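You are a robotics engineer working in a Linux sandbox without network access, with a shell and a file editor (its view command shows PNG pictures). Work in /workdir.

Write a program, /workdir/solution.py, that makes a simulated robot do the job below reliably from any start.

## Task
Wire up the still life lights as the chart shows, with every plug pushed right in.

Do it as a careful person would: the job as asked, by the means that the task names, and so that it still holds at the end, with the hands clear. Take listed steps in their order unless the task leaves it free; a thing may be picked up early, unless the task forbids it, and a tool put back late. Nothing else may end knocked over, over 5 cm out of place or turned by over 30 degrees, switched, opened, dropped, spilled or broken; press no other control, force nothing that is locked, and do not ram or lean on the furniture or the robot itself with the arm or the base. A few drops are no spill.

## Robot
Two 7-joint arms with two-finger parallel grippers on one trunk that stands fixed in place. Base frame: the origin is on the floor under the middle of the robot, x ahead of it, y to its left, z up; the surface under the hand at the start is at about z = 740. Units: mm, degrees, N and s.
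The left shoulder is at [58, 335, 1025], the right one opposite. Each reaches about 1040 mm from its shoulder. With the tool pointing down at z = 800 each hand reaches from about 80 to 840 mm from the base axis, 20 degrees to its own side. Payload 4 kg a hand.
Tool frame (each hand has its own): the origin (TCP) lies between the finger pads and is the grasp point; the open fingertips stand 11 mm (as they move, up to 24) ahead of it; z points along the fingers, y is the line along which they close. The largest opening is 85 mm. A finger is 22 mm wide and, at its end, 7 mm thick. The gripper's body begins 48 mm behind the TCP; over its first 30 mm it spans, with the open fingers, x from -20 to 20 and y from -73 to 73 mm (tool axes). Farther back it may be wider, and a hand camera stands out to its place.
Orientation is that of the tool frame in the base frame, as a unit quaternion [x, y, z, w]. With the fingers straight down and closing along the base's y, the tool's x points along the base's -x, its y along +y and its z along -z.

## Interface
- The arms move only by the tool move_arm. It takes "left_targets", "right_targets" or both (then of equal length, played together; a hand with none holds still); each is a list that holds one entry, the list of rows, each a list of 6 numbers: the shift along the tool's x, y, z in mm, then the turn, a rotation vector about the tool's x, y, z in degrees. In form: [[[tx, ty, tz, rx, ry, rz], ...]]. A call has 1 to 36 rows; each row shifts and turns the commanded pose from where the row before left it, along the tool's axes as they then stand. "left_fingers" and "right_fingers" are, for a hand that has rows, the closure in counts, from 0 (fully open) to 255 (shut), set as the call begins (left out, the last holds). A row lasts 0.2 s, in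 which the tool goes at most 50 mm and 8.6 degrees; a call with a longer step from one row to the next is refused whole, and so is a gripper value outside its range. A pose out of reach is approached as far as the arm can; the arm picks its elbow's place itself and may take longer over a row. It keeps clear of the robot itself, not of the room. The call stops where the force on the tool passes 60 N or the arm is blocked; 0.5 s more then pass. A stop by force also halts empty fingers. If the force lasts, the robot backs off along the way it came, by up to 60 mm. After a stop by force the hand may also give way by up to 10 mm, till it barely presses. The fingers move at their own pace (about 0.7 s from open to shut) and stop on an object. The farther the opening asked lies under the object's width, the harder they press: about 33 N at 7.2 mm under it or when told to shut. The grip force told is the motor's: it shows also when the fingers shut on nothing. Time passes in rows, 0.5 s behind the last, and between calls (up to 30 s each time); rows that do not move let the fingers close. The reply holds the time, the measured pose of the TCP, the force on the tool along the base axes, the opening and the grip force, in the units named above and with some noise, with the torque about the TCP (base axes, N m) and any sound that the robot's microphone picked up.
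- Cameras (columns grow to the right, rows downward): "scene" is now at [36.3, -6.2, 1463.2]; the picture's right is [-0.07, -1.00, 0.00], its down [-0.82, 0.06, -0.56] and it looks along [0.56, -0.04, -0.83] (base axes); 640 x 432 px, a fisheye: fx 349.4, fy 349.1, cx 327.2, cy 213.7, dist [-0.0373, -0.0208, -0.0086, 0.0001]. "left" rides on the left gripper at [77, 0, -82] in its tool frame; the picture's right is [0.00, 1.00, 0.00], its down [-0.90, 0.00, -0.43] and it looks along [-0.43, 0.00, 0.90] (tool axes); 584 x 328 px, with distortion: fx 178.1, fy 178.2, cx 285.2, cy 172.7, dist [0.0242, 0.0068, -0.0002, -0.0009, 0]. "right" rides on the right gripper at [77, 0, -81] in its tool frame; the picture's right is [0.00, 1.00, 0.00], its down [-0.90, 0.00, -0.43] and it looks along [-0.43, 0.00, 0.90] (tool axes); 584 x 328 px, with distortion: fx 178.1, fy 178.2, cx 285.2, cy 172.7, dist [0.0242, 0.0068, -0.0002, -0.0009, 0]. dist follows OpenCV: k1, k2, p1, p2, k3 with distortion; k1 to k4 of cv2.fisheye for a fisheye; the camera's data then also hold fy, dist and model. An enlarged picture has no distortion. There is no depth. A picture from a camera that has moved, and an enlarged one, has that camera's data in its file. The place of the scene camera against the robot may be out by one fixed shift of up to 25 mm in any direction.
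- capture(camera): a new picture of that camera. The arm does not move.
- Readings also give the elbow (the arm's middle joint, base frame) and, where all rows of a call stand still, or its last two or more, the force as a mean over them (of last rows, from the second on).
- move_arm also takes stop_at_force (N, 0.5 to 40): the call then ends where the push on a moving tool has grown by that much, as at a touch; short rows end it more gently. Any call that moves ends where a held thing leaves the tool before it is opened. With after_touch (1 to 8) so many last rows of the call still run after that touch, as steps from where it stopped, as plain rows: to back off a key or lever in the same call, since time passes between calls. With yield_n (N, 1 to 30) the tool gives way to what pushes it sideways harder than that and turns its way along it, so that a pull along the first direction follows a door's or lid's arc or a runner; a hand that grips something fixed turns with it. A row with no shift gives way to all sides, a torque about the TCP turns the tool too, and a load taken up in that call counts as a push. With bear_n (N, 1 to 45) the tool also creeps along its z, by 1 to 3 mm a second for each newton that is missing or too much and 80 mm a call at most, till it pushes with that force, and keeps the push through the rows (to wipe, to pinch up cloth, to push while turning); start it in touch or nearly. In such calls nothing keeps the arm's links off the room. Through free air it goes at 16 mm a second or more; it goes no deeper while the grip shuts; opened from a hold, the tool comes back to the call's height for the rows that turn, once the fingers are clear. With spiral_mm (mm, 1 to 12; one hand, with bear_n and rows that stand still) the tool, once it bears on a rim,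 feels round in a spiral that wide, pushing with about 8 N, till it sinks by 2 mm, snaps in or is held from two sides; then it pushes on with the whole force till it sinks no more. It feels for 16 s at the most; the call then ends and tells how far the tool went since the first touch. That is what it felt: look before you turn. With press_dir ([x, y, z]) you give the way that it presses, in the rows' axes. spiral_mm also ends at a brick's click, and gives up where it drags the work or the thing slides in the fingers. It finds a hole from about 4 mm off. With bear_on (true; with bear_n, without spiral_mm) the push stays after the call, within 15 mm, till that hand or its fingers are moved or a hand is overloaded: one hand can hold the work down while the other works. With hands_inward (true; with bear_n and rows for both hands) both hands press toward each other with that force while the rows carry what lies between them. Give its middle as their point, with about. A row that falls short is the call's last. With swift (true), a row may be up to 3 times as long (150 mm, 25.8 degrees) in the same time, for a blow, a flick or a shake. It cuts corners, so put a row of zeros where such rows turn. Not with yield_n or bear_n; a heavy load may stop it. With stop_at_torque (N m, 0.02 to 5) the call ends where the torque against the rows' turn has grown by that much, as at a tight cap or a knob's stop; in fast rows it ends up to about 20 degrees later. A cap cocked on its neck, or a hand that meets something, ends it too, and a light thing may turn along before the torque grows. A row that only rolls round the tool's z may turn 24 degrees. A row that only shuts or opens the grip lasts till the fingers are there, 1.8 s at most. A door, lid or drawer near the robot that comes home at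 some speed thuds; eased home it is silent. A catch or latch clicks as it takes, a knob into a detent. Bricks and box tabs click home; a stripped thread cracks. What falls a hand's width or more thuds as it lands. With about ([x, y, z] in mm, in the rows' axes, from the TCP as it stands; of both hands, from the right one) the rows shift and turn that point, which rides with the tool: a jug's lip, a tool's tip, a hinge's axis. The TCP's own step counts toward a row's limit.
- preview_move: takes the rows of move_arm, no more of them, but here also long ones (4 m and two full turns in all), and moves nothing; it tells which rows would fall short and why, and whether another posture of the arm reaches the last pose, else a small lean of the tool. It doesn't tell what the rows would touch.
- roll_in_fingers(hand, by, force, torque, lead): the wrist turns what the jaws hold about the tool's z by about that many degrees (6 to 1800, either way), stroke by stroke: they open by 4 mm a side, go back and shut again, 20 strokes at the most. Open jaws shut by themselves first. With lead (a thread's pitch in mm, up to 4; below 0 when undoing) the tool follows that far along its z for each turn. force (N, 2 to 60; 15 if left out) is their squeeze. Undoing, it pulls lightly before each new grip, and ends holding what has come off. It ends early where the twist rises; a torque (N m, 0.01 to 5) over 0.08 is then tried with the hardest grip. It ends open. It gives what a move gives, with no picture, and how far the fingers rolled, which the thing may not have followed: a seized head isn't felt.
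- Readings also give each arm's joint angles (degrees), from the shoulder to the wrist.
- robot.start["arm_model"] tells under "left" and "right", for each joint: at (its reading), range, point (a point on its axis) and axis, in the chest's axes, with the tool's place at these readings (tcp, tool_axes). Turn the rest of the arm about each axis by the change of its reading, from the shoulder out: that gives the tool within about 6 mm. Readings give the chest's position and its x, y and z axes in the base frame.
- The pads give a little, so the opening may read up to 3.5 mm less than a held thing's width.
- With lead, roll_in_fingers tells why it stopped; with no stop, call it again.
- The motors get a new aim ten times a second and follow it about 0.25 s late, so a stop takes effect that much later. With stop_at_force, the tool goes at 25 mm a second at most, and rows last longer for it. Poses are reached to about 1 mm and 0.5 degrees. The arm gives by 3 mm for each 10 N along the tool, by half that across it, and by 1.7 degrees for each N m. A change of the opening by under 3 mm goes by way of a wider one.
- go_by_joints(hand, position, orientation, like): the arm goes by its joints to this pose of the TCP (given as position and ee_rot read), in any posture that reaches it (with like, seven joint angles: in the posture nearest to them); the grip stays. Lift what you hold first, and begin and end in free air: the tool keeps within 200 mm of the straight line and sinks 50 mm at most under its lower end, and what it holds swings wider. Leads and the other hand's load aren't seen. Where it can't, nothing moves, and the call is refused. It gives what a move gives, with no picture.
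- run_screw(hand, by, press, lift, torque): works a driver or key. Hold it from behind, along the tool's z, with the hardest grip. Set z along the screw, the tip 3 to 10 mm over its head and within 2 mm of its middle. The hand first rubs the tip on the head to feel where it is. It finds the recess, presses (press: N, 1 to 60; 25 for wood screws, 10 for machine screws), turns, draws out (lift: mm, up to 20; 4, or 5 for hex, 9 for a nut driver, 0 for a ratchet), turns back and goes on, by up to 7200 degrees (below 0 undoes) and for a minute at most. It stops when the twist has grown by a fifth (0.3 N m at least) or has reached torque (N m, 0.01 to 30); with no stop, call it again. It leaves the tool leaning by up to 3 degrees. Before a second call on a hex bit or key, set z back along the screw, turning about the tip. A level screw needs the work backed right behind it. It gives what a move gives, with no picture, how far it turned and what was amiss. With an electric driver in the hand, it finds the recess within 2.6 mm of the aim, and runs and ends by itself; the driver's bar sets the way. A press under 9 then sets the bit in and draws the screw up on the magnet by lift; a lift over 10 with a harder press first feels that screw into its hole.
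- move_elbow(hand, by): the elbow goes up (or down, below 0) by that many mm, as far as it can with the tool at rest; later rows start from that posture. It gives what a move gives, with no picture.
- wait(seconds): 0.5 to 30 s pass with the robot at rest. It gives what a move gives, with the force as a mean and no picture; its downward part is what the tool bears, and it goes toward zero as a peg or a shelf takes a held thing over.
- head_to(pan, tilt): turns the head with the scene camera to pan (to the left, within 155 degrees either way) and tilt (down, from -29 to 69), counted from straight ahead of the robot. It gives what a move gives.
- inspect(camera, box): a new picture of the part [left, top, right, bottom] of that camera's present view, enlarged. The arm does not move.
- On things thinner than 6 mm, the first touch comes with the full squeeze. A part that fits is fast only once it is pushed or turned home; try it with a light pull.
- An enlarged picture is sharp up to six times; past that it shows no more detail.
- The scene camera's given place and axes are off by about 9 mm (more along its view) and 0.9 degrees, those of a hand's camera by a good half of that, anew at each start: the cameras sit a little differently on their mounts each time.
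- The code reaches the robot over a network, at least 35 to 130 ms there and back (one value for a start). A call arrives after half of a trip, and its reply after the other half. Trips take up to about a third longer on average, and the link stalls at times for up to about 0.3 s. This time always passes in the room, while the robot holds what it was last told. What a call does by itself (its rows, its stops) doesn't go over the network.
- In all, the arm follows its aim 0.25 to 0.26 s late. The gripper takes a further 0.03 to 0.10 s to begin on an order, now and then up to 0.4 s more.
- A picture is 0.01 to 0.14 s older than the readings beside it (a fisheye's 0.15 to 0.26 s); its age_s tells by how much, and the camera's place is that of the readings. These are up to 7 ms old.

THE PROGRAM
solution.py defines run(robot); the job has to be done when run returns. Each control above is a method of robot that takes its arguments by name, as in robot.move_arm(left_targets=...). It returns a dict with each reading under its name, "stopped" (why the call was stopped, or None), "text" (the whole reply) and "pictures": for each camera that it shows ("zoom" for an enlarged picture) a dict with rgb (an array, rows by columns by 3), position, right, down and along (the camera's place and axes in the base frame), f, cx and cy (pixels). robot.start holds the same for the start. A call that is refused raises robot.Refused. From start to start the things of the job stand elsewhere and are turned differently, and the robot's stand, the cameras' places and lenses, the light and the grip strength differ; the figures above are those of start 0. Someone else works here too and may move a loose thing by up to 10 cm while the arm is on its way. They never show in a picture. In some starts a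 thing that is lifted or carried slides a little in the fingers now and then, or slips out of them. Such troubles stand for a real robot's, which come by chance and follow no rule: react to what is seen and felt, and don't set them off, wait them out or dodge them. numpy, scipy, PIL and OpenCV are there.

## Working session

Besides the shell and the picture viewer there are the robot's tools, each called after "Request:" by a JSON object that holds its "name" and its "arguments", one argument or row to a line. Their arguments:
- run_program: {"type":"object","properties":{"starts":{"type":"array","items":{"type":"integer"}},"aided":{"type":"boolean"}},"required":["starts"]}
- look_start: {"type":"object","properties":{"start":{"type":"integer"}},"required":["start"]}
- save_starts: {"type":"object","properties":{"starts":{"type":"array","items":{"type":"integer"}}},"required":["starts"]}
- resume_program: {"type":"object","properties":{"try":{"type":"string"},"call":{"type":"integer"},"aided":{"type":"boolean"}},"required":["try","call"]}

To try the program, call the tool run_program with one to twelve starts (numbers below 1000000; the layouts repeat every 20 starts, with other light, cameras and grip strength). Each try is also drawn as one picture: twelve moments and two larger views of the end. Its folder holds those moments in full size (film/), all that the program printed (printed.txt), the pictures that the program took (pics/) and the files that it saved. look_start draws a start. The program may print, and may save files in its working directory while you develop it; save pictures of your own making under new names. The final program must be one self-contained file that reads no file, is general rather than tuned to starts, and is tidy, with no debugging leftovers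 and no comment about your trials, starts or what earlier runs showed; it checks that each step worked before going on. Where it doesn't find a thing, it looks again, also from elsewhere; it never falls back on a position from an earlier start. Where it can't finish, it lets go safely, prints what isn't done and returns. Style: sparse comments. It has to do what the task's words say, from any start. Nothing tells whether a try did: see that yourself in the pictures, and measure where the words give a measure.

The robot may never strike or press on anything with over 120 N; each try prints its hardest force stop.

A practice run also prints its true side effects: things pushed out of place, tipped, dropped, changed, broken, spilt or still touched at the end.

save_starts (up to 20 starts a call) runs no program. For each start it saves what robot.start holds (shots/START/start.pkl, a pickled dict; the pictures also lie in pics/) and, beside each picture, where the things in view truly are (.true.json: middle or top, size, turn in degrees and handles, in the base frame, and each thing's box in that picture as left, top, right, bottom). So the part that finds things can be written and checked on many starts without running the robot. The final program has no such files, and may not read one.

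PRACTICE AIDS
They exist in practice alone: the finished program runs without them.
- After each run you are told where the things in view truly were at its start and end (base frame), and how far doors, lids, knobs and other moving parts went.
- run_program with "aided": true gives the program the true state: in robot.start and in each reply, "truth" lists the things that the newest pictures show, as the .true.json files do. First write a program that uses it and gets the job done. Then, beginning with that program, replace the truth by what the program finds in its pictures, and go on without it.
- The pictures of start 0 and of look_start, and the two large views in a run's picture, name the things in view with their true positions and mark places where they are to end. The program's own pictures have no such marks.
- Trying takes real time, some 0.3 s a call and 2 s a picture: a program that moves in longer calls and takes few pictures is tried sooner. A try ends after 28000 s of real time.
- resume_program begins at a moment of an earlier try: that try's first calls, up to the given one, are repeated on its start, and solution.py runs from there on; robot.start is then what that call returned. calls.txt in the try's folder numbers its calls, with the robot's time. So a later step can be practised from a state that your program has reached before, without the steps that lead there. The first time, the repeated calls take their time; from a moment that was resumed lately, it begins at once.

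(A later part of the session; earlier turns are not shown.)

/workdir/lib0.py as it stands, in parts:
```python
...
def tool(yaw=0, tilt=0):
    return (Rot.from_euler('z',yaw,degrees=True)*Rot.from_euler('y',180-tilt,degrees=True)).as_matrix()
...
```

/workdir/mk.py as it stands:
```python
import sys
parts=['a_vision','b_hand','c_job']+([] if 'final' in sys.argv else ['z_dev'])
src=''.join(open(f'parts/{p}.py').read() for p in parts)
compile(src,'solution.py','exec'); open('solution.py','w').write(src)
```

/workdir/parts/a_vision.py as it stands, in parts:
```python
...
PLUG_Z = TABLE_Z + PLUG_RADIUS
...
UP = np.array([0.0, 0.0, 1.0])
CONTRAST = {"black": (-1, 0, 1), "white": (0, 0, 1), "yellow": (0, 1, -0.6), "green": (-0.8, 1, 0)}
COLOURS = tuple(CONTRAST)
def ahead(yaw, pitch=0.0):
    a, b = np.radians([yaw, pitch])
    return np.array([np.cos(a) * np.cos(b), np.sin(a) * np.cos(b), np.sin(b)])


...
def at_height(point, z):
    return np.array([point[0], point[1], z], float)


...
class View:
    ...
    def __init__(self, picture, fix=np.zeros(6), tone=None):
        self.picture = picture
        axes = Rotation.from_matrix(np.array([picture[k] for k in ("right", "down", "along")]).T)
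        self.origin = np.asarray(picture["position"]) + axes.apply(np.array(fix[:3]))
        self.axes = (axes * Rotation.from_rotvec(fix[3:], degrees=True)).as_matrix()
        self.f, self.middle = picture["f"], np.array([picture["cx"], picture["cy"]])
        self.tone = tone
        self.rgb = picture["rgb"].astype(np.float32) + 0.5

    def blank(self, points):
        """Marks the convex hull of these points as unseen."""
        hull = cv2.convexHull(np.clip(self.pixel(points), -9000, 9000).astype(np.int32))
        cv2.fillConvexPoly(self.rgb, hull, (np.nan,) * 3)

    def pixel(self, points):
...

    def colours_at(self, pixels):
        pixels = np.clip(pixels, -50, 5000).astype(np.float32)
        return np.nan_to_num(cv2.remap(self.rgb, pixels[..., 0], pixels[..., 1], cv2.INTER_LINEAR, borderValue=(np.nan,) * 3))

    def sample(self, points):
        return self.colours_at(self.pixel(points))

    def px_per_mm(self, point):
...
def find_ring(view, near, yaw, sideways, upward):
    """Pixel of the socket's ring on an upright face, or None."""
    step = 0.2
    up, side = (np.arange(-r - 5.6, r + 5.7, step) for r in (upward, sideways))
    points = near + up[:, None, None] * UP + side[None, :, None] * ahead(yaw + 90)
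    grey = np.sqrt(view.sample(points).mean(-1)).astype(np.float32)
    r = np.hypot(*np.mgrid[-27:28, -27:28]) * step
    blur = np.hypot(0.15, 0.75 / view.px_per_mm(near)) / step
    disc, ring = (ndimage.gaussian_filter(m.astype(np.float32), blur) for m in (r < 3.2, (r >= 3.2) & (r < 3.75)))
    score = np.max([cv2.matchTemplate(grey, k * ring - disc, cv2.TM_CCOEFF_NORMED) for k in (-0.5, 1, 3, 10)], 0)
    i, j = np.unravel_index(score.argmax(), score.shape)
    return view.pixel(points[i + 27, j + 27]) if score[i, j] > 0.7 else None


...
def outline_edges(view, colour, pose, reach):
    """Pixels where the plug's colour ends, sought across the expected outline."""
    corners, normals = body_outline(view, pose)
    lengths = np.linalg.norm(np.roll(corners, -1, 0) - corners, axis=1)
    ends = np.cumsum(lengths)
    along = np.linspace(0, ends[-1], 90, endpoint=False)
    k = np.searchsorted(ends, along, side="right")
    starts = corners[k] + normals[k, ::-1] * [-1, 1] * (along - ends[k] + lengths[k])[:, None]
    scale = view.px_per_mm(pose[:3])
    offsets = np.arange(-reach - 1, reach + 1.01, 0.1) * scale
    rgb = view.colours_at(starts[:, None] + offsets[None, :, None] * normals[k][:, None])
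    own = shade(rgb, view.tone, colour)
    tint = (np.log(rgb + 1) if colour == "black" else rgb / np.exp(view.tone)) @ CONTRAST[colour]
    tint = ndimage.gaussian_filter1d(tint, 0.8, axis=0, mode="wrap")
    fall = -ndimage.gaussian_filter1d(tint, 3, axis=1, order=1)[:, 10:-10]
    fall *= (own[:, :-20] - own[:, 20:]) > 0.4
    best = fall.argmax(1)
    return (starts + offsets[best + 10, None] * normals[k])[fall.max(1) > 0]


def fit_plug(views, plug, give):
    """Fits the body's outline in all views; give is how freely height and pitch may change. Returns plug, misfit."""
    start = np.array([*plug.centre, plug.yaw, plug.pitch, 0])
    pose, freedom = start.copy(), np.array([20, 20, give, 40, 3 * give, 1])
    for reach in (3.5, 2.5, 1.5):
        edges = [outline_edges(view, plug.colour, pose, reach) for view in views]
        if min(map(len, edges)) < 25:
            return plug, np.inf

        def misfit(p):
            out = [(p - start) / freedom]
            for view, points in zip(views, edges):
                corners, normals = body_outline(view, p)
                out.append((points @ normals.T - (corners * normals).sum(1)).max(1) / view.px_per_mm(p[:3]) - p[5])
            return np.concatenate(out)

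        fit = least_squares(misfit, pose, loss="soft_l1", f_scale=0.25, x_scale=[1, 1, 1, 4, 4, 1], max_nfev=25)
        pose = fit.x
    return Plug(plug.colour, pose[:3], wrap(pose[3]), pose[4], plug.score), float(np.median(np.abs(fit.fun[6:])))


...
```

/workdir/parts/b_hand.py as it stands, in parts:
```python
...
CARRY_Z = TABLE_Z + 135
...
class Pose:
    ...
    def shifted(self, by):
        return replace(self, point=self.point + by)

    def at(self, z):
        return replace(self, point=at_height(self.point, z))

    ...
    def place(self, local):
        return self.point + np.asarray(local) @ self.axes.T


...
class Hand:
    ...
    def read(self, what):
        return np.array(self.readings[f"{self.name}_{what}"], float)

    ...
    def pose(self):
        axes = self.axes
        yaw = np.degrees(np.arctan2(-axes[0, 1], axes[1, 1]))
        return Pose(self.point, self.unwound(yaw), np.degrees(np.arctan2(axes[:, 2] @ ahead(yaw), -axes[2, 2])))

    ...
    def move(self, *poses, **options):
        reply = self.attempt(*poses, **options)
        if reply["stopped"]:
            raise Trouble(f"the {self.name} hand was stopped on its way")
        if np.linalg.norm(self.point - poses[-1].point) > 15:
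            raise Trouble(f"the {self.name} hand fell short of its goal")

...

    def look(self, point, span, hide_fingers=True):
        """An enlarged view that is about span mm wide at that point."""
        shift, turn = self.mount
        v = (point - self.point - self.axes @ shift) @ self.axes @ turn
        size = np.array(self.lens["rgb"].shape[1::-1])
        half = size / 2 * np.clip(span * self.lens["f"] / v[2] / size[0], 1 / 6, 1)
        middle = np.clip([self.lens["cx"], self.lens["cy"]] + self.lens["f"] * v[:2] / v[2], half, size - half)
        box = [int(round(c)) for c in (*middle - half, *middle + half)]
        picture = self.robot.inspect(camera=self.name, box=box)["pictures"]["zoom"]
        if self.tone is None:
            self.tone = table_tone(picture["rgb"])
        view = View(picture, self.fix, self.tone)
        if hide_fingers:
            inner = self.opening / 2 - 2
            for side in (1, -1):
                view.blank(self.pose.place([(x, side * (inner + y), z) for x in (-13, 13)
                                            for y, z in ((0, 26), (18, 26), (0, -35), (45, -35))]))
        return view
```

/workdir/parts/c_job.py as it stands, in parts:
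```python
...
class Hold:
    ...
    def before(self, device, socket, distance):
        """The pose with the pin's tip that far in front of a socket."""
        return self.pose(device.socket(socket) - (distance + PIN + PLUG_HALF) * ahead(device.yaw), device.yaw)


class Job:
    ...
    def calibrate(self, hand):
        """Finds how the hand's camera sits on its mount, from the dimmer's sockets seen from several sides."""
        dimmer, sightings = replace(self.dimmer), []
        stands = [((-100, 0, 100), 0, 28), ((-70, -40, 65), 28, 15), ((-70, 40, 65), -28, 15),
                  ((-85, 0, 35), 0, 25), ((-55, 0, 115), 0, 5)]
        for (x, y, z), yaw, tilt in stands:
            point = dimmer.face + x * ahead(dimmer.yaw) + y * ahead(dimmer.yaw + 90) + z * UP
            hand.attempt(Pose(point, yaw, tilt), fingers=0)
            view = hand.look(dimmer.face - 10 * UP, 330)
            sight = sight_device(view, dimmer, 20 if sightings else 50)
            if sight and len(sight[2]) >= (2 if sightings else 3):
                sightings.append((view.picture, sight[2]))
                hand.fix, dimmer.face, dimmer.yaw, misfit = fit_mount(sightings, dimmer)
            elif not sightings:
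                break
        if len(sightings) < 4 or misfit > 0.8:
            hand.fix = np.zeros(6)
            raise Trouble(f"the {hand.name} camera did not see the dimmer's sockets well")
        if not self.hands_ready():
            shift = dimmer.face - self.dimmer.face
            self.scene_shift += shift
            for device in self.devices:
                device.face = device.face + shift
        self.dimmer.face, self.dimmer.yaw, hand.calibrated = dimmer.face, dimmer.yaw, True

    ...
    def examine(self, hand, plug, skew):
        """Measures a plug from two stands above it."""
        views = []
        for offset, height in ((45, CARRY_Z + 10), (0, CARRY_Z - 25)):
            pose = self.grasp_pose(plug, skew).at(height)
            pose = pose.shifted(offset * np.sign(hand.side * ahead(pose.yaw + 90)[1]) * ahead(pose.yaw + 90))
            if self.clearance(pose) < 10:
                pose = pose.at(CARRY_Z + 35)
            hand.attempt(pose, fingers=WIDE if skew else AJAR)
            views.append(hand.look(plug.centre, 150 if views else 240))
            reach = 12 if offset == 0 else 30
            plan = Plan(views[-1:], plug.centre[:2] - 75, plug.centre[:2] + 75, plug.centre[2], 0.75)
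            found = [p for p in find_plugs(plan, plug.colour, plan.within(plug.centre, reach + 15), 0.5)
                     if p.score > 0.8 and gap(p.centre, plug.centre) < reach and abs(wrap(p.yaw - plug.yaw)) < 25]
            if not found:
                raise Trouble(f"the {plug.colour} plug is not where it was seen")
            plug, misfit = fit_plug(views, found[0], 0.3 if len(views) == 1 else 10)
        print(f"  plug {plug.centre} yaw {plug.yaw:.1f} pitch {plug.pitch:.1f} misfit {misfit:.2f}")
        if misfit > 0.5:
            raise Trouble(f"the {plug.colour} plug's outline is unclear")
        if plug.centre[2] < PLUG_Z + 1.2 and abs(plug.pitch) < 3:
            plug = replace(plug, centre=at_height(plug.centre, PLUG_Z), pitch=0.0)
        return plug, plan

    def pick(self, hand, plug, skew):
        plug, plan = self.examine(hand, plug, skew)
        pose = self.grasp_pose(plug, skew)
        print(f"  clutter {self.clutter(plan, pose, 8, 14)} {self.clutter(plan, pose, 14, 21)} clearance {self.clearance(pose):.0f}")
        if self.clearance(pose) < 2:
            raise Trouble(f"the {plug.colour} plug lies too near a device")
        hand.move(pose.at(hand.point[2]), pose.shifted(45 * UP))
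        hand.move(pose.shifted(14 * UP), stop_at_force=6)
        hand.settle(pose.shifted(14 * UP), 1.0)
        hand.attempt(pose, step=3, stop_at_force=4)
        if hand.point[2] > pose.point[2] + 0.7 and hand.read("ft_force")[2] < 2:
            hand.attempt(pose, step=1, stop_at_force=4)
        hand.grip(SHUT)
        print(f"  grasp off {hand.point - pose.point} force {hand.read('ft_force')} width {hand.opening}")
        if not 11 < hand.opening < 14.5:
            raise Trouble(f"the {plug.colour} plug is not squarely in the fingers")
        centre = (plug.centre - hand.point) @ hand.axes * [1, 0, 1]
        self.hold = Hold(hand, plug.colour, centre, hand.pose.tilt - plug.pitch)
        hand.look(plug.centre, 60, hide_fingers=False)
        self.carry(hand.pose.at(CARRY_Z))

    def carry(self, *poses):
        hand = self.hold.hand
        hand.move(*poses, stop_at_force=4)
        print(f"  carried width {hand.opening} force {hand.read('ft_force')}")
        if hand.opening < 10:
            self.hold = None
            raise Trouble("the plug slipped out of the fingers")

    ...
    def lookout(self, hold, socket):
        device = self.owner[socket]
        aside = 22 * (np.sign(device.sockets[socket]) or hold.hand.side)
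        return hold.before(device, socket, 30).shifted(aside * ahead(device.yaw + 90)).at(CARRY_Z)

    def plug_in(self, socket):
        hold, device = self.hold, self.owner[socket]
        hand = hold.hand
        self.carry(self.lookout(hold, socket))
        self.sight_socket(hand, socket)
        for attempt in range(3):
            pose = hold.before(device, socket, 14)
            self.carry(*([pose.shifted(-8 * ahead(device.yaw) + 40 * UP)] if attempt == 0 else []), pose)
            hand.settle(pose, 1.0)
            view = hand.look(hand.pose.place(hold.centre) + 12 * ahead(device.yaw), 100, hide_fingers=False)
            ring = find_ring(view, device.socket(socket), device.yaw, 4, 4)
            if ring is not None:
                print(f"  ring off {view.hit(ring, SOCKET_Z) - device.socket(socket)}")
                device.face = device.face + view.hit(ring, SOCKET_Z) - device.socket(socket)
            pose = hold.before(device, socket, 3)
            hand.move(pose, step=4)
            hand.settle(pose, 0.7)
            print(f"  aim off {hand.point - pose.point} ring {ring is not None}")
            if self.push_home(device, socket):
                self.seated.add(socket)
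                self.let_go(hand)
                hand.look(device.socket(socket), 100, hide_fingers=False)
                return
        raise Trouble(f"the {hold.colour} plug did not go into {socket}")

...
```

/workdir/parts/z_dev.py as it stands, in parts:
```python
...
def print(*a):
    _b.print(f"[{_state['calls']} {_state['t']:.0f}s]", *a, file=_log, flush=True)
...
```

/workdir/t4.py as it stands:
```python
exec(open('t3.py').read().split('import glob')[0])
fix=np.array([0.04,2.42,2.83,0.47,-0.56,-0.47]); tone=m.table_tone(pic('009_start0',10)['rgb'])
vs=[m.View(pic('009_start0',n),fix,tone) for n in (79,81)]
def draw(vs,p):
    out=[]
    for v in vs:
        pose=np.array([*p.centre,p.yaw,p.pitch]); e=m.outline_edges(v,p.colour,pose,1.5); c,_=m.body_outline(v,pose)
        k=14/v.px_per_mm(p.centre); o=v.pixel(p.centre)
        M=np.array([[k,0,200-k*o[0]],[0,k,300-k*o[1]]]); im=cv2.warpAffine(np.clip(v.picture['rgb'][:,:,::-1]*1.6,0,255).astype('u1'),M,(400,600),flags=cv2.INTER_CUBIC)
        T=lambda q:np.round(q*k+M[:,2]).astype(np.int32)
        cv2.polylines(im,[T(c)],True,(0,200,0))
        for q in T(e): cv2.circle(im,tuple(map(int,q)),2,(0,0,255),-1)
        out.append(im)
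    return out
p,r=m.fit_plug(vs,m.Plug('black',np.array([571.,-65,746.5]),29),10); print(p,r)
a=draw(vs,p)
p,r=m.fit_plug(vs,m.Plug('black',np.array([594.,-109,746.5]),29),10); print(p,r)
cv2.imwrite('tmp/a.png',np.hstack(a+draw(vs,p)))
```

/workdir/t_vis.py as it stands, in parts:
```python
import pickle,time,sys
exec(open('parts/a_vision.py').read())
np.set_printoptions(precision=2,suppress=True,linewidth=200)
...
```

View /workdir/tmp/a.png

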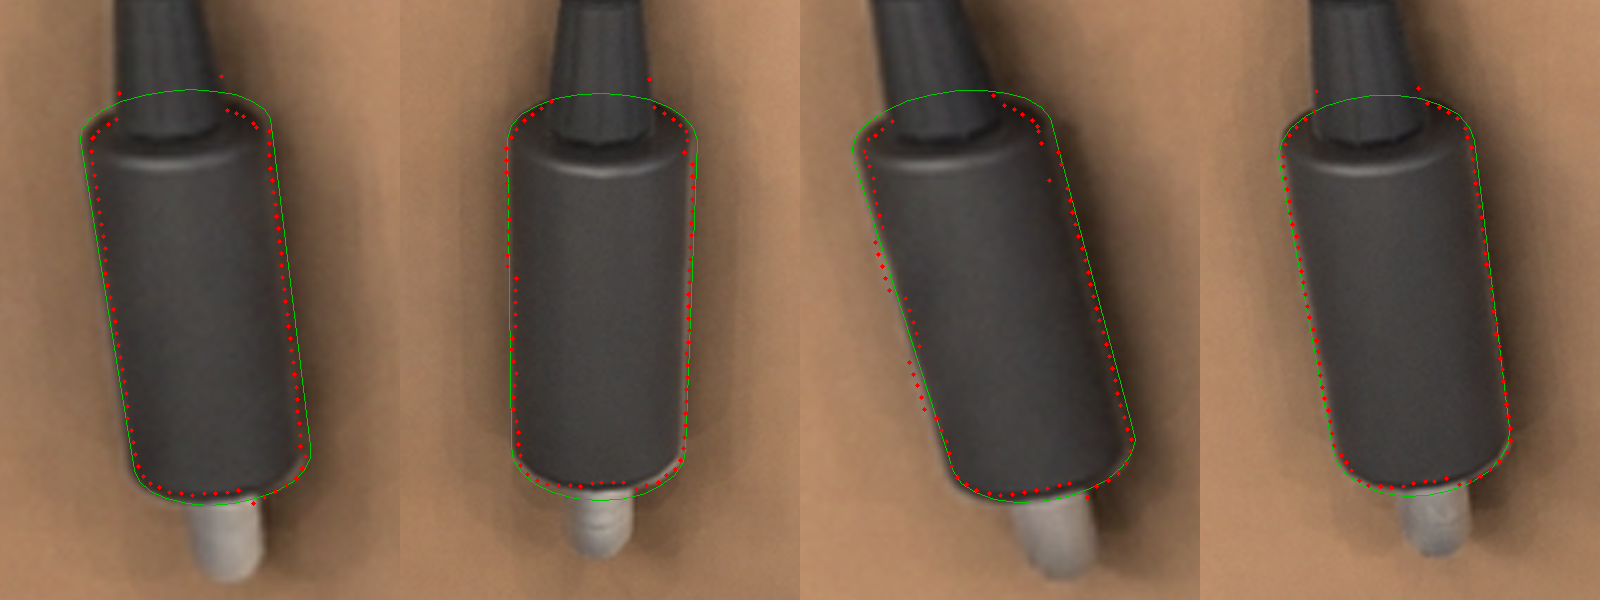

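```bash
cd /workdir; python - <<'E'
s=open('parts/a_vision.py').read()
s=s.replace('''    tint = (np.log(rgb + 1) if colour == "black" else rgb / np.exp(view.tone)) @ CONTRAST[colour]
    tint = ndimage.gaussian_filter1d(tint, 0.8, axis=0, mode="wrap")
''','''    tint = rgb / np.exp(view.tone) @ CONTRAST[colour]
''').replace('"black": (-1, 0, 1)','"black": (-1, 0, 0)')
s=s.replace('''    best = fall.argmax(1)
''','''    side = ahead(pose[3] + 90)
    slant = side @ (view.origin - pose[:3]) / (view.origin[2] - pose[2])
    if colour == "black" and abs(slant) > 0.08:  # the near flank merges with its shadow
        near = view.pixel(pose[:3] + np.sign(slant) * side) - view.pixel(pose[:3])
        fall[normals[k] @ near > 0.5 * np.linalg.norm(near)] = 0
    best = fall.argmax(1)
''')
s=s.replace("min(map(len, edges)) < 25","min(map(len, edges)) < 20")
s=s.replace('''        self.rgb = picture["rgb"].astype(np.float32) + 0.5
''','''        self.rgb = picture["rgb"].astype(np.float32) + 0.5
        self.masked = self.rgb.copy()
''').replace("cv2.fillConvexPoly(self.rgb, hull","cv2.fillConvexPoly(self.masked, hull")
s=s.replace('''    def colours_at(self, pixels):
        pixels = np.clip(pixels, -50, 5000).astype(np.float32)
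        return np.nan_to_num(cv2.remap(self.rgb, pixels[..., 0], pixels[..., 1], cv2.INTER_LINEAR, borderValue=(np.nan,) * 3))

    def sample(self, points):
        return self.colours_at(self.pixel(points))
''','''    def colours_at(self, pixels, masked=False):
        u, v = np.moveaxis(np.clip(pixels, -50, 5000).astype(np.float32), -1, 0)
        image = self.masked if masked else self.rgb
        return np.nan_to_num(cv2.remap(image, u, v, cv2.INTER_LINEAR, borderValue=(np.nan,) * 3))

    def sample(self, points, masked=True):
        return self.colours_at(self.pixel(points), masked)
''')
s=s.replace("grey = np.sqrt(view.sample(points).mean(-1))","grey = np.sqrt(view.sample(points, masked=False).mean(-1))")
open('parts/a_vision.py','w').write(s)
s=open('parts/b_hand.py').read()
s=s.replace("def look(self, point, span, hide_fingers=True):","def look(self, point, span):")
s=s.replace('''        if hide_fingers:
            inner = self.opening / 2 - 2
            for side in (1, -1):
                view.blank(self.pose.place([(x, side * (inner + y), z) for x in (-13, 13)
                                            for y, z in ((0, 26), (18, 26), (0, -35), (45, -35))]))
''','''        inner = self.opening / 2 - 2
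        for side in (1, -1):
            view.blank(self.pose.place([(x, side * (inner + y), z) for x in (-13, 13)
                                        for y, z in ((0, 26), (18, 26), (0, -35), (45, -35))]))
''')
open('parts/b_hand.py','w').write(s)
s=open('parts/c_job.py').read()
s=s.replace(", hide_fingers=False","")
s=s.replace("((45, CARRY_Z + 10), (0, CARRY_Z - 25))","((65, CARRY_Z), (0, CARRY_Z - 25))").replace("150 if views else 240","150 if views else 170")
s=s.replace("if plug.centre[2] < PLUG_Z + 1.2 and abs(plug.pitch) < 3:\n            plug = replace(plug, centre=at_height(plug.centre, PLUG_Z), pitch=0.0)",
"if plug.centre[2] < PLUG_Z + 2.5 and abs(plug.pitch) < 5:\n            plug, _ = fit_plug(views[1:], replace(plug, centre=at_height(plug.centre, PLUG_Z), pitch=0.0), 0.01)")
s=s.replace("hold.before(device, socket, 30).shifted(aside * ahead(device.yaw + 90)).at(CARRY_Z)","hold.before(device, socket, 18).shifted(aside * ahead(device.yaw + 90)).at(CARRY_Z + 10)")
s=s.replace('''            self.carry(*([pose.shifted(-8 * ahead(device.yaw) + 40 * UP)] if attempt == 0 else []), pose)
''','''            if attempt == 0:
                self.carry(pose.shifted(-6 * ahead(device.yaw) + 50 * UP), pose)
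            else:
                hand.move(pose, step=5)
''')
s=s.replace('''        if len(sightings) < 4 or misfit > 0.8:''','''                print(f"  calib {len(sight[2])} {hand.fix} {dimmer.face} {dimmer.yaw:.1f} {misfit:.2f}")
        if len(sightings) < 4 or misfit > 1.0:''').replace('''            elif not sightings:
                break
                print(f"  calib {len(sight[2])} {hand.fix} {dimmer.face} {dimmer.yaw:.1f} {misfit:.2f}")
''','''            elif not sightings:
                break
        print(f"  calib {len(sightings)} {hand.fix} {dimmer.face} {dimmer.yaw:.1f} {misfit if sightings else 0:.2f}")
''')
open('parts/c_job.py','w').write(s)
E
python t4.py; python mk.py
```

```text
Plug(colour='black', centre=array([569.83, -64.84, 749.73]), yaw=np.float64(28.36697715121508), pitch=np.float64(-2.7221494329509546), score=0.0) 0.1125300869045121
Plug(colour='black', centre=array([ 593.1 , -107.71,  750.91]), yaw=np.float64(25.735800286154927), pitch=np.float64(-7.13672119767532), score=0.0) 0.19377403885518293
```

Request:
{"name": "run_program", "arguments": {
  "starts": [0,27,35,31]
}}

```text
start 0: the program ran to its end; ended at 399 s after 228 calls; force stops 0; side effects: none; picture: runs/010_start0/film.png
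truly, at the start (base frame, mm): green lead middle [513.0, 130.0, 742.0]; green plug middle [584.0, 214.0, 746.0], turned -54.0 degrees; green plug middle [613.0, 173.0, 746.0], turned -48.0 degrees; white lead middle [497.0, 35.0, 744.0]; white plug middle [609.0, 33.0, 746.0], turned -100.0 degrees; white plug middle [595.0, -14.0, 746.0], turned -106.0 degrees; black lead middle [488.0, -139.0, 742.0]; black plug middle [570.0, -65.0, 746.0], turned -61.0 degrees; black plug middle [594.0, -109.0, 746.0], turned -61.0 degrees; yellow lead middle [425.0, -266.0, 740.0]; yellow plug middle [528.0, -230.0, 746.0], turned -84.0 degrees; yellow plug middle [533.0, -278.0, 746.0], turned -84.0 degrees; cream spotlight middle [749.0, -290.0, 807.0], turned -90.0 degrees; red spotlight middle [732.0, 306.0, 807.0], turned -89.0 degrees; blue spotlight middle [750.0, -185.0, 807.0], turned -90.0 degrees; battery pack middle [735.0, 190.0, 782.0], turned -90.0 degrees
truly, at the end (base frame, mm): green lead middle [510.0, 130.0, 742.0]; green plug middle [584.0, 214.0, 747.0], turned -54.0 degrees; green plug middle [610.0, 169.0, 747.0], turned -52.0 degrees; white lead middle [556.0, -113.0, 755.0]; white plug middle [655.0, -71.0, 780.0], turned -96.0 degrees; white plug middle [672.0, -180.0, 780.0], turned -91.0 degrees; black lead middle [521.0, 97.0, 750.0]; black plug middle [670.0, 189.0, 780.0], turned -88.0 degrees; black plug middle [537.0, -82.0, 747.0], turned -175.0 degrees; yellow lead middle [564.0, 173.0, 760.0]; yellow plug middle [657.0, 312.0, 780.0], turned -88.0 degrees; yellow plug middle [665.0, 28.0, 780.0], turned -96.0 degrees

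start 27: the program ran to its end; ended at 687 s after 411 calls; force stops 0; side effects: none; picture: runs/010_start27/film.png
truly, at the start (base frame, mm): green lead middle [430.0, 265.0, 742.0]; green plug middle [525.0, 321.0, 746.0], turned -73.0 degrees; green plug middle [540.0, 273.0, 746.0], turned -73.0 degrees; white lead middle [375.0, 76.0, 744.0]; white plug middle [471.0, 130.0, 746.0], turned -74.0 degrees; white plug middle [484.0, 82.0, 746.0], turned -74.0 degrees; black lead middle [356.0, -47.0, 743.0]; black plug middle [464.0, -33.0, 746.0], turned -97.0 degrees; black plug middle [462.0, -84.0, 747.0], turned -99.0 degrees; yellow lead middle [375.0, -129.0, 743.0]; yellow plug middle [477.0, -173.0, 746.0], turned -125.0 degrees; yellow plug middle [447.0, -214.0, 746.0], turned -127.0 degrees; cream spotlight middle [649.0, -290.0, 807.0], turned -90.0 degrees; blue spotlight middle [649.0, -183.0, 807.0], turned -89.0 degrees; battery pack middle [617.0, 181.0, 782.0], turned -83.0 degrees; lamp dimmer middle [629.0, -1.0, 777.0], turned -91.0 degrees
truly, at the end (base frame, mm): green lead middle [462.0, -155.0, 750.0]; green plug middle [477.0, 54.0, 747.0], turned 14.0 degrees; green plug middle [571.0, -290.0, 779.0], turned -89.0 degrees; white lead middle [506.0, -57.0, 761.0]; white plug middle [564.0, -74.0, 780.0], turned -95.0 degrees; white plug middle [571.0, -179.0, 780.0], turned -92.0 degrees; black lead middle [493.0, 82.0, 769.0]; black plug middle [552.0, 172.0, 779.0], turned -81.0 degrees; black plug middle [566.0, 75.0, 779.0], turned -89.0 degrees; yellow lead middle [477.0, -8.0, 793.0]; yellow plug middle [422.0, -73.0, 747.0], turned 114.0 degrees; yellow plug middle [566.0, 25.0, 780.0], turned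 90.0 degrees

start 35: the program ran to its end; ended at 109 s after 94 calls; force stops 0; side effects: none; picture: runs/010_start35/film.png
truly, at the start (base frame, mm): green lead middle [308.0, 279.0, 742.0]; green plug middle [407.0, 328.0, 746.0], turned -77.0 degrees; green plug middle [418.0, 279.0, 746.0], turned -77.0 degrees; white lead middle [315.0, 27.0, 742.0]; white plug middle [422.0, 52.0, 746.0], turned -91.0 degrees; white plug middle [423.0, 2.0, 746.0], turned -90.0 degrees; black lead middle [310.0, -48.0, 744.0]; black plug middle [414.0, -103.0, 746.0], turned -131.0 degrees; black plug middle [370.0, -129.0, 746.0], turned -123.0 degrees; yellow lead middle [315.0, -300.0, 742.0]; yellow plug middle [392.0, -221.0, 746.0], turned -58.0 degrees; yellow plug middle [418.0, -263.0, 746.0], turned -58.0 degrees; battery pack middle [516.0, 188.0, 782.0], turned -90.0 degrees; blue spotlight middle [550.0, -184.0, 807.0], turned -90.0 degrees; cream spotlight middle [549.0, -290.0, 807.0], turned -90.0 degrees; red spotlight middle [546.0, 303.0, 807.0], turned -90.0 degrees
truly, at the end (base frame, mm): green lead middle [308.0, 279.0, 742.0]; green plug middle [407.0, 328.0, 746.0], turned -77.0 degrees; green plug middle [418.0, 279.0, 746.0], turned -77.0 degrees; white lead middle [315.0, 27.0, 742.0]; white plug middle [422.0, 52.0, 746.0], turned -91.0 degrees; white plug middle [423.0, 2.0, 746.0], turned -90.0 degrees; black lead middle [310.0, -48.0, 744.0]; black plug middle [414.0, -103.0, 746.0], turned -131.0 degrees; black plug middle [370.0, -129.0, 746.0], turned -123.0 degrees; yellow lead middle [315.0, -300.0, 742.0]; yellow plug middle [392.0, -221.0, 746.0], turned -58.0 degrees; yellow plug middle [418.0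, -263.0, 746.0], turned -58.0 degrees; red spotlight middle [546.0, 303.0, 807.0], turned -90.0 degrees; cream spotlight middle [549.0, -290.0, 807.0], turned -90.0 degrees; battery pack middle [516.0, 188.0, 782.0], turned -90.0 degrees

start 31: the program ran to its end; ended at 410 s after 228 calls; force stops 0; side effects: none; picture: runs/010_start31/film.png
truly, at the start (base frame, mm): green lead middle [314.0, 202.0, 739.0]; green plug middle [420.0, 175.0, 746.0], turned -117.0 degrees; green plug middle [398.0, 132.0, 746.0], turned -117.0 degrees; white lead middle [371.0, -115.0, 744.0]; white plug middle [443.0, -36.0, 746.0], turned -57.0 degrees; white plug middle [482.0, -80.0, 746.0], turned -61.0 degrees; black lead middle [400.0, -216.0, 742.0]; black plug middle [510.0, -216.0, 746.0], turned -103.0 degrees; black plug middle [498.0, -265.0, 746.0], turned -103.0 degrees; yellow lead middle [315.0, -319.0, 737.0]; yellow plug middle [424.0, -309.0, 746.0], turned -94.0 degrees; yellow plug middle [420.0, -353.0, 746.0], turned -99.0 degrees; blue spotlight middle [650.0, -284.0, 807.0], turned -90.0 degrees; cream spotlight middle [649.0, -390.0, 807.0], turned -90.0 degrees; battery pack middle [626.0, 88.0, 782.0], turned -85.0 degrees; red spotlight middle [637.0, 215.0, 807.0], turned -86.0 degrees
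truly, at the end (base frame, mm): green lead middle [314.0, 202.0, 739.0]; green plug middle [420.0, 175.0, 746.0], turned -117.0 degrees; green plug middle [398.0, 132.0, 747.0], turned -117.0 degrees; white lead middle [463.0, -215.0, 757.0]; white plug middle [569.0, -180.0, 780.0], turned -87.0 degrees; white plug middle [570.0, -279.0, 780.0], turned -92.0 degrees; black lead middle [441.0, -50.0, 749.0]; black plug middle [563.0, 82.0, 780.0], turned -85.0 degrees; black plug middle [467.0, -251.0, 747.0], turned -179.0 degrees; yellow lead middle [465.0, 69.0, 757.0]; yellow plug middle [561.0, 216.0, 780.0], turned -83.0 degrees; yellow plug middle [558.0, -79.0, 777.0], turned -89.0 degrees
```

```bash
cd /workdir; cat > lg.sh <<'E'
#!/bin/bash
# compact log
grep -v -E "carried|aim off" runs/$1/log.txt | sed -E 's/ +/ /g; s/: the force on the tool.*//; s/\[ /[/g' | awk '{k=$0; sub(/^\[[^]]*\]/,"",k); if(k!=p) print; p=k}' | cut -c1-170
E
chmod +x lg.sh; ./lg.sh 010_start0 | head -70; echo; ./lg.sh 010_start35 | head -12;
```

```text
[16 28s] calib 4 [-1.2 1.5 3.5 0.2 -0.3 -0.3] [676.5 2.5 780. ] -5.8 0.16
[29 51s] calib 4 [4.4 -0.7 4.5 -0.3 -0.3 0.2] [676.3 1.9 780. ] -5.9 0.19
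[32 56s] black plug at [574.3 -64.1 746.5] yaw 28.0 score 1.26 to OUT
[33 56s] direct left skew 0
[37 65s] plug [570.8 -64.5 747. ] yaw 28.5 pitch -1.0 misfit 0.06
[37 65s] clutter 0.0 0.0 clearance 57
[42 74s] grasp off [-0.3 -0.1 0.1] force [-0.6 -0.2 -0.3] width 12.7
[46 92s] battery [685.5 190.2 780. ] yaw -0.5 rings ['OUT']
[48 98s] ring off [0. 0.2 0. ]
[51 103s] > heard: snap
[51 103s] push -0.9 off [-0.9 -0.6 0.6] force [-6.9 1.2 2.2] snap True stopped False
[57 110s] white plug at [599.3 -15.1 746.5] yaw -16.0 score 1.29 to BLUE
[58 110s] direct right skew 0
[62 119s] plug [596. -13.7 746.6] yaw -16.4 pitch -1.8 misfit 0.08
[62 119s] clutter 36.0 36.0 clearance 61
[66 127s] > stopped in row 8 (right hand)
[68 130s] grasp off [0.8 0.3 1.3] force [-0.5 -2. 3.8] width 12.9
[72 145s] blue spotlight [685.7 -180.1 780. ] yaw -1.0 rings ['BLUE']
[76 153s] ring off [-0. -0.2 0. ]
[79 158s] push -1.0 off [-1. 0.4 0.2] force [-6.6 -0.9 3.9] snap False stopped False
[80 160s] > heard: snap
[80 160s] push 0.6 off [0.6 0.5 -0. ] force [-8.9 -1.1 4. ] snap True stopped False
[86 166s] white plug at [635.3 26.9 746.5] yaw 54.0 score 1.30 to 3
[87 166s] direct right skew -30
[91 176s] plug [633.9 27.1 747.3] yaw 55.1 pitch -2.5 misfit 0.08
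[91 176s] clutter 80.0 0.0 clearance 6
[95 183s] grasp off [1.1 1.9 -0.8] force [-0.5 -0.4 0.6] width 12.8
[99 195s] dimmer [676.2 1.9 780. ] yaw -5.9 rings ['IN', '1', '2', '3']
[101 200s] ring off [0.6 -0.1 0. ]
[104 206s] > heard: snap
[104 206s] push -2.2 off [-2.1 0.9 0.1] force [-10.3 -0.8 2.6] snap True stopped False
[110 212s] black plug at [784.8 -150.2 746.5] yaw -4.0 score 0.86 to IN
[112 212s] TROUBLE no hand can take the black plug
[114 212s] yellow plug at [533.8 -227.2 746.5] yaw 6.0 score 1.28 to RED
[115 212s] direct left skew 0
[119 226s] plug [529.1 -229.6 747.2] yaw 5.9 pitch -1.9 misfit 0.07
[119 226s] clutter 0.0 0.0 clearance 119
[124 235s] grasp off [0.3 0.4 0.2] force [-0.5 -0.4 1.4] width 13.1
[128 265s] red spotlight [671.3 312.2 780. ] yaw 1.0 rings ['RED']
[131 271s] ring off [-0.3 -0. 0. ]
[135 278s] push -1.0 off [-1. -0.5 0.3] force [-6.9 -0.6 2.1] snap False stopped False
[136 279s] > heard: snap
[136 279s] push 0.9 off [0.9 -0.3 0.4] force [-7. 0.5 2.2] snap True stopped False
[142 286s] yellow plug at [490.8 37.8 746.5] yaw -106.0 score 1.29 to 1
[145 286s] direct left skew -15
[150 299s] plug [486.2 39.7 746.1] yaw -108.1 pitch -1.9 misfit 0.06
[150 299s] clutter 64.0 0.0 clearance 95
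[155 308s] grasp off [1.5 -0.1 0.3] force [-0.6 -0.9 0.5] width 12.7
[157 314s] > stopped in row 6 (left hand)
[157 314s] TROUBLE the left hand was stopped on its way
[158 316s] > stopped in row 1 (left hand)
[159 317s] > heard: thud
[164 328s] yellow plug at [507.8 45.8 746.5] yaw -92.0 score 1.30 to 1
[166 328s] direct left skew 15
[167 334s] > left hand out of reach, approached as far as the arm can: row 12 (row 
[170 336s] plug [503.3 46.2 747.4] yaw -92.7 pitch -5.0 misfit 0.09
[170 336s] clutter 45.0 31.0 clearance 113
[175 345s] grasp off [1. 1.3 0.4] force [0.7 -0.7 0.7] width 12.9
[179 357s] dimmer [676.1 2.3 780. ] yaw -5.9 rings ['IN', '1', '2']
[182 364s] ring off [0. 0.4 0. ]
[188 374s] > heard: snap
[188 374s] push -1.9 off [-2. -0.5 -0.5] force [-11.3 2.8 2.8] snap True stopped False
[194 381s] black plug at [784.2 -150.3 746.5] yaw -4.0 score 0.91 to IN
[196 381s] TROUBLE no hand can take the black plug
[198 381s] black plug at [785.2 -150.3 746.5] yaw -4.0 score 0.89 to IN
[200 381s] TROUBLE no hand can take the black plug
[202 381s] black plug at [785.2 -150.3 746.5] yaw -4.0 score 0.90 to IN
[204 381s] TROUBLE no hand can take the black plug
[206 381s] black plug at [785.2 -150.3 746.5] yaw -4.0 score 0.90 to IN
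[208 381s] TROUBLE no hand can take the black plug

[16 28s] calib 4 [2.1 -5.3 -7.1 0.1 -0.3 -0. ] [470.1 -1.4 780. ] -3.2 0.21
[29 53s] calib 4 [-2.3 7.4 -9.8 0.7 -0.2 -0.9] [469.7 -0.7 780. ] -3.3 0.27
[32 58s] black plug at [575.7 -150.7 746.5] yaw 0.0 score 0.92 to OUT
[34 58s] TROUBLE no hand can take the black plug
[36 58s] black plug at [576.7 -150.7 746.5] yaw 2.0 score 0.91 to OUT
[38 58s] TROUBLE no hand can take the black plug
[40 58s] black plug at [575.7 -150.7 746.5] yaw 2.0 score 0.91 to OUT
[42 58s] TROUBLE no hand can take the black plug
[44 58s] black plug at [575.7 -150.7 746.5] yaw 0.0 score 0.92 to OUT
[46 58s] TROUBLE no hand can take the black plug
[48 58s] black plug at [579.7 -151.7 746.5] yaw -2.0 score 0.92 to OUT
[50 58s] TROUBLE no hand can take the black plug
```

View /workdir/runs/010_start27/film.png

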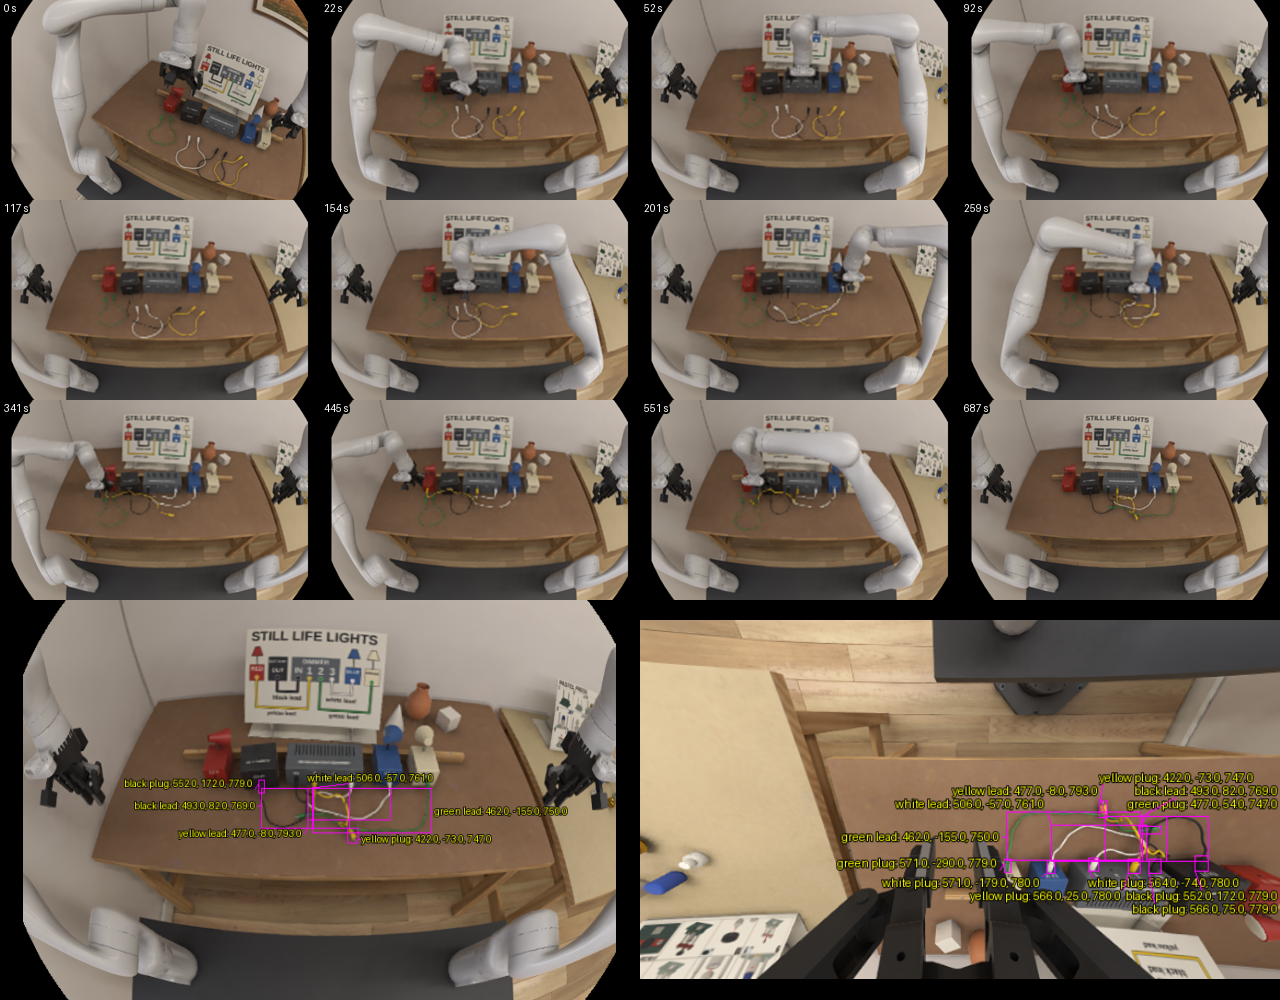

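```bash
cd /workdir; ./lg.sh 010_start27 | grep -v -E "ring off|clutter 0.0 0.0|heard: snap|calib" | cut -c1-130 | head -90; echo; ./lg.sh 010_start31 | grep -v -E "ring off|clutter 0.0 0.0|heard: snap|calib" | cut -c1-130 | head -50
```

```text
[32 56s] black plug at [467.7 -35.7 746.5] yaw -8.0 score 1.16 to OUT
[33 56s] direct left skew 0
[37 65s] plug [464.5 -33.1 746.9] yaw -7.3 pitch -0.1 misfit 0.07
[43 76s] grasp off [-0.1 -0.2 -0.4] force [-0.4 -0.9 -0.7] width 12.9
[47 92s] battery [567.2 174.6 780. ] yaw 7.0 rings ['OUT']
[55 107s] push -1.7 off [-1.7 -0.5 0.5] force [-7. -1.2 -0.1] snap True stopped False
[61 114s] black plug at [472.7 -90.7 746.5] yaw -52.0 score 1.23 to IN
[62 114s] direct right skew 0
[66 123s] plug [470.6 -89.3 748.2] yaw -49.4 pitch -4.6 misfit 0.08
[66 123s] clutter 0.0 3.0 clearance 54
[70 130s] grasp off [1.2 -0.6 0.1] force [-0.5 -0.2 -0.1] width 12.8
[74 145s] dimmer [578.2 -0.7 780. ] yaw -1.2 rings ['IN', '1', '2', '3']
[80 157s] push -2.5 off [-2.5 0.7 0.7] force [-9.1 -2.3 5. ] snap False stopped False
[81 159s] push 0.5 off [0.5 0.4 0.4] force [-7.1 -1.4 0.6] snap True stopped False
[87 166s] white plug at [497.5 89.7 746.5] yaw 14.0 score 1.29 to BLUE
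[88 166s] direct right skew 0
[92 175s] plug [493.3 90.1 747. ] yaw 13.9 pitch -2.1 misfit 0.07
[96 183s] grasp off [0.6 1.3 0.1] force [-0.5 0.4 -0.7] width 12.6
[100 201s] blue spotlight [584.5 -180.1 780. ] yaw 1.0 rings ['BLUE']
[106 213s] push 0.1 off [0.1 0.2 -0.1] force [-6.6 -1.3 4. ] snap True stopped False
[112 220s] white plug at [477.5 133.7 746.5] yaw 58.0 score 1.30 to 3
[113 220s] direct left skew 0
[117 229s] plug [474.3 135.2 745.4] yaw 58.1 pitch -0.1 misfit 0.05
[122 238s] grasp off [-2.3 0.7 -0.5] force [0.8 0.1 -0.2] width 12.7
[126 254s] dimmer [579.3 0.2 780. ] yaw -1.2 rings ['1', '2', '3']
[134 269s] push -1.2 off [-1.2 0.1 0. ] force [-7.2 2.6 1.4] snap False stopped False
[135 270s] push 0.9 off [0.9 -0.3 0.2] force [-8.5 2.7 2.1] snap True stopped False
[141 279s] yellow plug at [492.3 -142.6 746.5] yaw -96.0 score 1.29 to RED
[144 279s] direct left skew 30
[148 288s] plug [492.6 -142.3 746.8] yaw -96.7 pitch -1.0 misfit 0.09
[148 288s] clutter 81.0 0.0 clearance 23
[153 297s] grasp off [-0.9 -0.4 -0.5] force [0.5 0.3 0.5] width 12.8
[157 322s] red spotlight [583.5 309.4 780. ] yaw 1.5 rings ['RED']
[169 343s] push -3.1 off [-3.1 -0.1 0.5] force [-9.6 -0.2 2.5] snap True stopped False
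[175 349s] yellow plug at [436.3 -48.6 746.5] yaw -100.0 score 1.29 to 1
[176 349s] direct right skew 0
[180 358s] plug [434.6 -47.8 747.3] yaw -100.4 pitch -1.4 misfit 0.05
[185 367s] grasp off [0. -1.1 -0.7] force [0.7 0.4 -0.2] width 12.8
[189 379s] dimmer [579. -0.6 780. ] yaw -1.2 rings ['1', '2']
[194 390s] push -1.9 off [-1.9 0.4 0.1] force [-7. 1.4 2.5] snap False stopped False
[195 392s] push 0.1 off [0.1 0.7 0.3] force [-8. -0.5 2.7] snap True stopped False
[201 399s] green plug at [542. 271.4 746.5] yaw 18.0 score 1.26 to CREAM
[212 399s] relay left skew -15 to [452.5 -227.8 746.5]
[216 406s] plug [531.9 271. 745.5] yaw 20.3 pitch 21.0 misfit 0.22
[216 406s] clutter 2.0 0.0 clearance 23
[221 416s] grasp off [-0.7 0.5 5.1] force [-2.4 -0.7 12. ] width 0.0
[221 416s] TROUBLE the green plug is not squarely in the fingers
[226 422s] green plug at [548. 275.4 746.5] yaw 10.0 score 1.26 to CREAM
[237 422s] relay left skew -15 to [452.5 -227.8 746.5]
[241 430s] plug [545.9 277.6 746.2] yaw 10.1 pitch -0.9 misfit 0.06
[241 430s] clutter 55.0 40.0 clearance 11
[243 434s] > stopped in row 2 (left hand)
[243 434s] TROUBLE the left hand was stopped on its way
[248 439s] green plug at [545. 275.4 746.5] yaw 12.0 score 1.18 to CREAM
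[259 439s] relay left skew -15 to [452.5 -227.8 746.5]
[263 447s] plug [546.6 277.4 745.1] yaw 10.0 pitch -1.3 misfit 0.09
[263 447s] clutter 52.0 36.0 clearance 11
[267 454s] > stopped in row 5 (left hand)
[268 460s] grasp off [1.5 1.2 11.4] force [0.4 1.6 5.3] width 3.3
[268 460s] TROUBLE the green plug is not squarely in the fingers
[273 466s] green plug at [547. 276.4 746.5] yaw 16.0 score 1.24 to CREAM
[284 466s] relay left skew -15 to [452.5 -227.8 746.5]
[288 473s] plug [545. 277.9 745.3] yaw 14.8 pitch -1.0 misfit 0.10
[288 473s] clutter 52.0 36.0 clearance 10
[292 481s] > stopped in row 5 (left hand)
[293 483s] grasp off [0.8 1.8 9.8] force [-0.8 0.3 6.8] width 3.1
[293 483s] TROUBLE the green plug is not squarely in the fingers
[298 489s] green plug at [554. 273.4 746.5] yaw 6.0 score 1.20 to CREAM
[306 489s] relay left skew -15 to [452.5 -227.8 746.5]
[310 496s] plug [552.6 276.1 746.5] yaw 9.3 pitch 4.7 misfit 0.10
[310 496s] clutter 28.0 28.0 clearance 8
[312 501s] > heard: pop
[315 506s] grasp off [0.2 0.6 0.5] force [0.4 -1. 2.2] width 12.7
[317 507s] > stopped in row 1 (left hand)
[317 507s] TROUBLE the left hand was stopped on its way
[323 516s] green plug at [521. 271.4 746.5] yaw 10.0 score 1.18 to CREAM
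[324 516s] direct right skew 0
[328 524s] plug [514.3 271.7 747.2] yaw 9.2 pitch -2.5 misfit 0.10
[328 524s] clutter 79.0 151.0 clearance 30
[333 532s] > stopped in row 4 (right hand)
[334 534s] > stopped in row 6 (right hand)
[335 536s] > stopped in row 1 (right hand): the held thing left the tool; the comma
[335 536s] grasp off [-0. -0.7 11.3] force [-0.4 0.9 1.5] width 0.1
[335 536s] TROUBLE the green plug is not squarely in the fingers
[340 544s] green plug at [524. 253.4 746.5] yaw -4.0 score 1.18 to CREAM
[341 544s] direct right skew 0
[345 553s] plug [519.4 254.2 746.4] yaw -3.9 pitch -2.2 misfit 0.06
[345 553s] clutter 53.0 150.0 clearance 31
[349 560s] > stopped in row 3 (right hand)
[350 562s] > stopped in row 6 (right hand)

[1 5s] > stopped in row 9 (left hand): the arm was blocked (upper arm on someth
[5 10s] > stopped in row 3 (left hand): the arm was blocked (upper arm on someth
[9 19s] TROUBLE the left camera did not see the dimmer's sockets well
[12 26s] > stopped in row 15 (left hand): the arm was blocked (upper arm on somet
[16 34s] TROUBLE the left camera did not see the dimmer's sockets well
[19 42s] > stopped in row 16 (left hand): the arm was blocked (upper arm on somet
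[32 65s] > stopped in row 17 (left hand): the arm was blocked (upper arm on somet
[33 67s] > stopped in row 3 (left hand): the arm was blocked (upper arm on someth
[48 90s] black plug at [512.5 -215.2 746.5] yaw -14.0 score 1.15 to OUT
[49 90s] direct right skew 0
[53 99s] plug [509.5 -216.1 746. ] yaw -13.4 pitch -0.2 misfit 0.01
[57 107s] grasp off [0.5 -0.8 0.6] force [-0.2 -0.7 0.2] width 12.6
[61 124s] battery [574.9 83.8 780. ] yaw 5.0 rings ['OUT']
[67 136s] push -1.5 off [-1.5 -0.4 0.3] force [-7. -4. 4.] snap False stopped False
[68 137s] push 0.8 off [0.8 -0.3 0.2] force [-7.7 -4.8 3.8] snap True stopped False
[74 145s] white plug at [483.5 -77.2 746.5] yaw 12.0 score 1.30 to BLUE
[75 145s] direct right skew 0
[79 154s] plug [478.3 -76.4 746.4] yaw 14.1 pitch -2.0 misfit 0.05
[85 164s] grasp off [-0.1 0.6 -0.1] force [-0.6 0.1 -0.3] width 13.2
[89 180s] blue spotlight [583.8 -278.9 780. ] yaw -6.0 rings ['BLUE']
[93 189s] push -3.8 off [-3.7 0.7 0.6] force [-11.1 -0.3 1.2] snap False stopped False
[94 190s] push -0.7 off [-0.7 0.2 0.5] force [-10. 0.3 0.9] snap True stopped False
[100 197s] white plug at [478.5 -7.2 746.5] yaw 68.0 score 1.30 to 3
[101 197s] direct right skew 0
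[105 206s] plug [474.1 -6.6 747.2] yaw 70.5 pitch -1.8 misfit 0.08
[111 216s] grasp off [-0.2 1. -0.2] force [-0.7 0.6 0.4] width 12.9
[115 231s] dimmer [583.2 -99.2 780. ] yaw 0.3 rings ['IN', '1', '2', '3']
[119 240s] push -1.3 off [-1.3 -0.9 0.2] force [-6.7 -1.6 1.2] snap False stopped False
[120 242s] push 0.8 off [0.8 -0.8 0.4] force [-7.3 -1.2 1.1] snap True stopped False
[126 248s] yellow plug at [428.5 -307. 746.5] yaw -4.0 score 1.29 to RED
[127 248s] direct right skew 0
[131 255s] plug [423.3 -308.4 746.5] yaw -3.3 pitch -2.4 misfit 0.05
[131 255s] clutter 0.0 1.0 clearance 146
[135 262s] grasp off [0. -0.2 0.3] force [-0.2 0.1 0.2] width 13.2
[139 289s] red spotlight [574.1 218. 780. ] yaw 6.0 rings ['RED']
[145 302s] push -0.5 off [-0.5 -0.4 -0.1] force [-6.2 -6.3 2.5] snap True stopped False
[151 310s] yellow plug at [401.5 -129. 746.5] yaw -108.0 score 1.29 to 1
[152 310s] direct right skew 0
[156 320s] plug [395.5 -130.2 749.1] yaw -103.0 pitch -13.0 misfit 0.07
[156 320s] clutter 33.0 9.0 clearance 120
[161 329s] grasp off [0.2 -0. 0.2] force [-0.3 -0.3 -0.2] width 12.9
[165 342s] dimmer [583.9 -99.4 780. ] yaw 0.3 rings ['IN', '1', '2']
[171 354s] push -0.4 off [-0.4 -0.7 -3.8] force [-3.6 -1.1 -3.5] snap False stopped False
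[172 355s] push 0.4 off [0.4 -0.8 -3.6] force [-7.3 -1.3 -3.1] snap False stopped False
[173 356s] push 1.1 off [1.1 -0.7 -3.5] force [-8.3 -3.3 -1.2] snap False stopped False
[179 366s] push -0.0 off [-0. -0.6 -3.2] force [-3.9 0.4 -4.7] snap False stopped False
[180 367s] push 0.9 off [0.9 -0.4 -3.1] force [-8.1 -1. -2.1] snap False stopped False
[181 368s] push 2.2 off [2.2 -0.3 -2.9] force [-10.1 -2.7 -1.1] snap False stopped False
[186 376s] push -0.1 off [-0.1 -0.4 -2.8] force [-3.2 0. -2.8] snap False stopped False
[187 377s] push 0.9 off [0.9 -0.3 -2.7] force [-7.4 -0.3 -4.2] snap False stopped False
```

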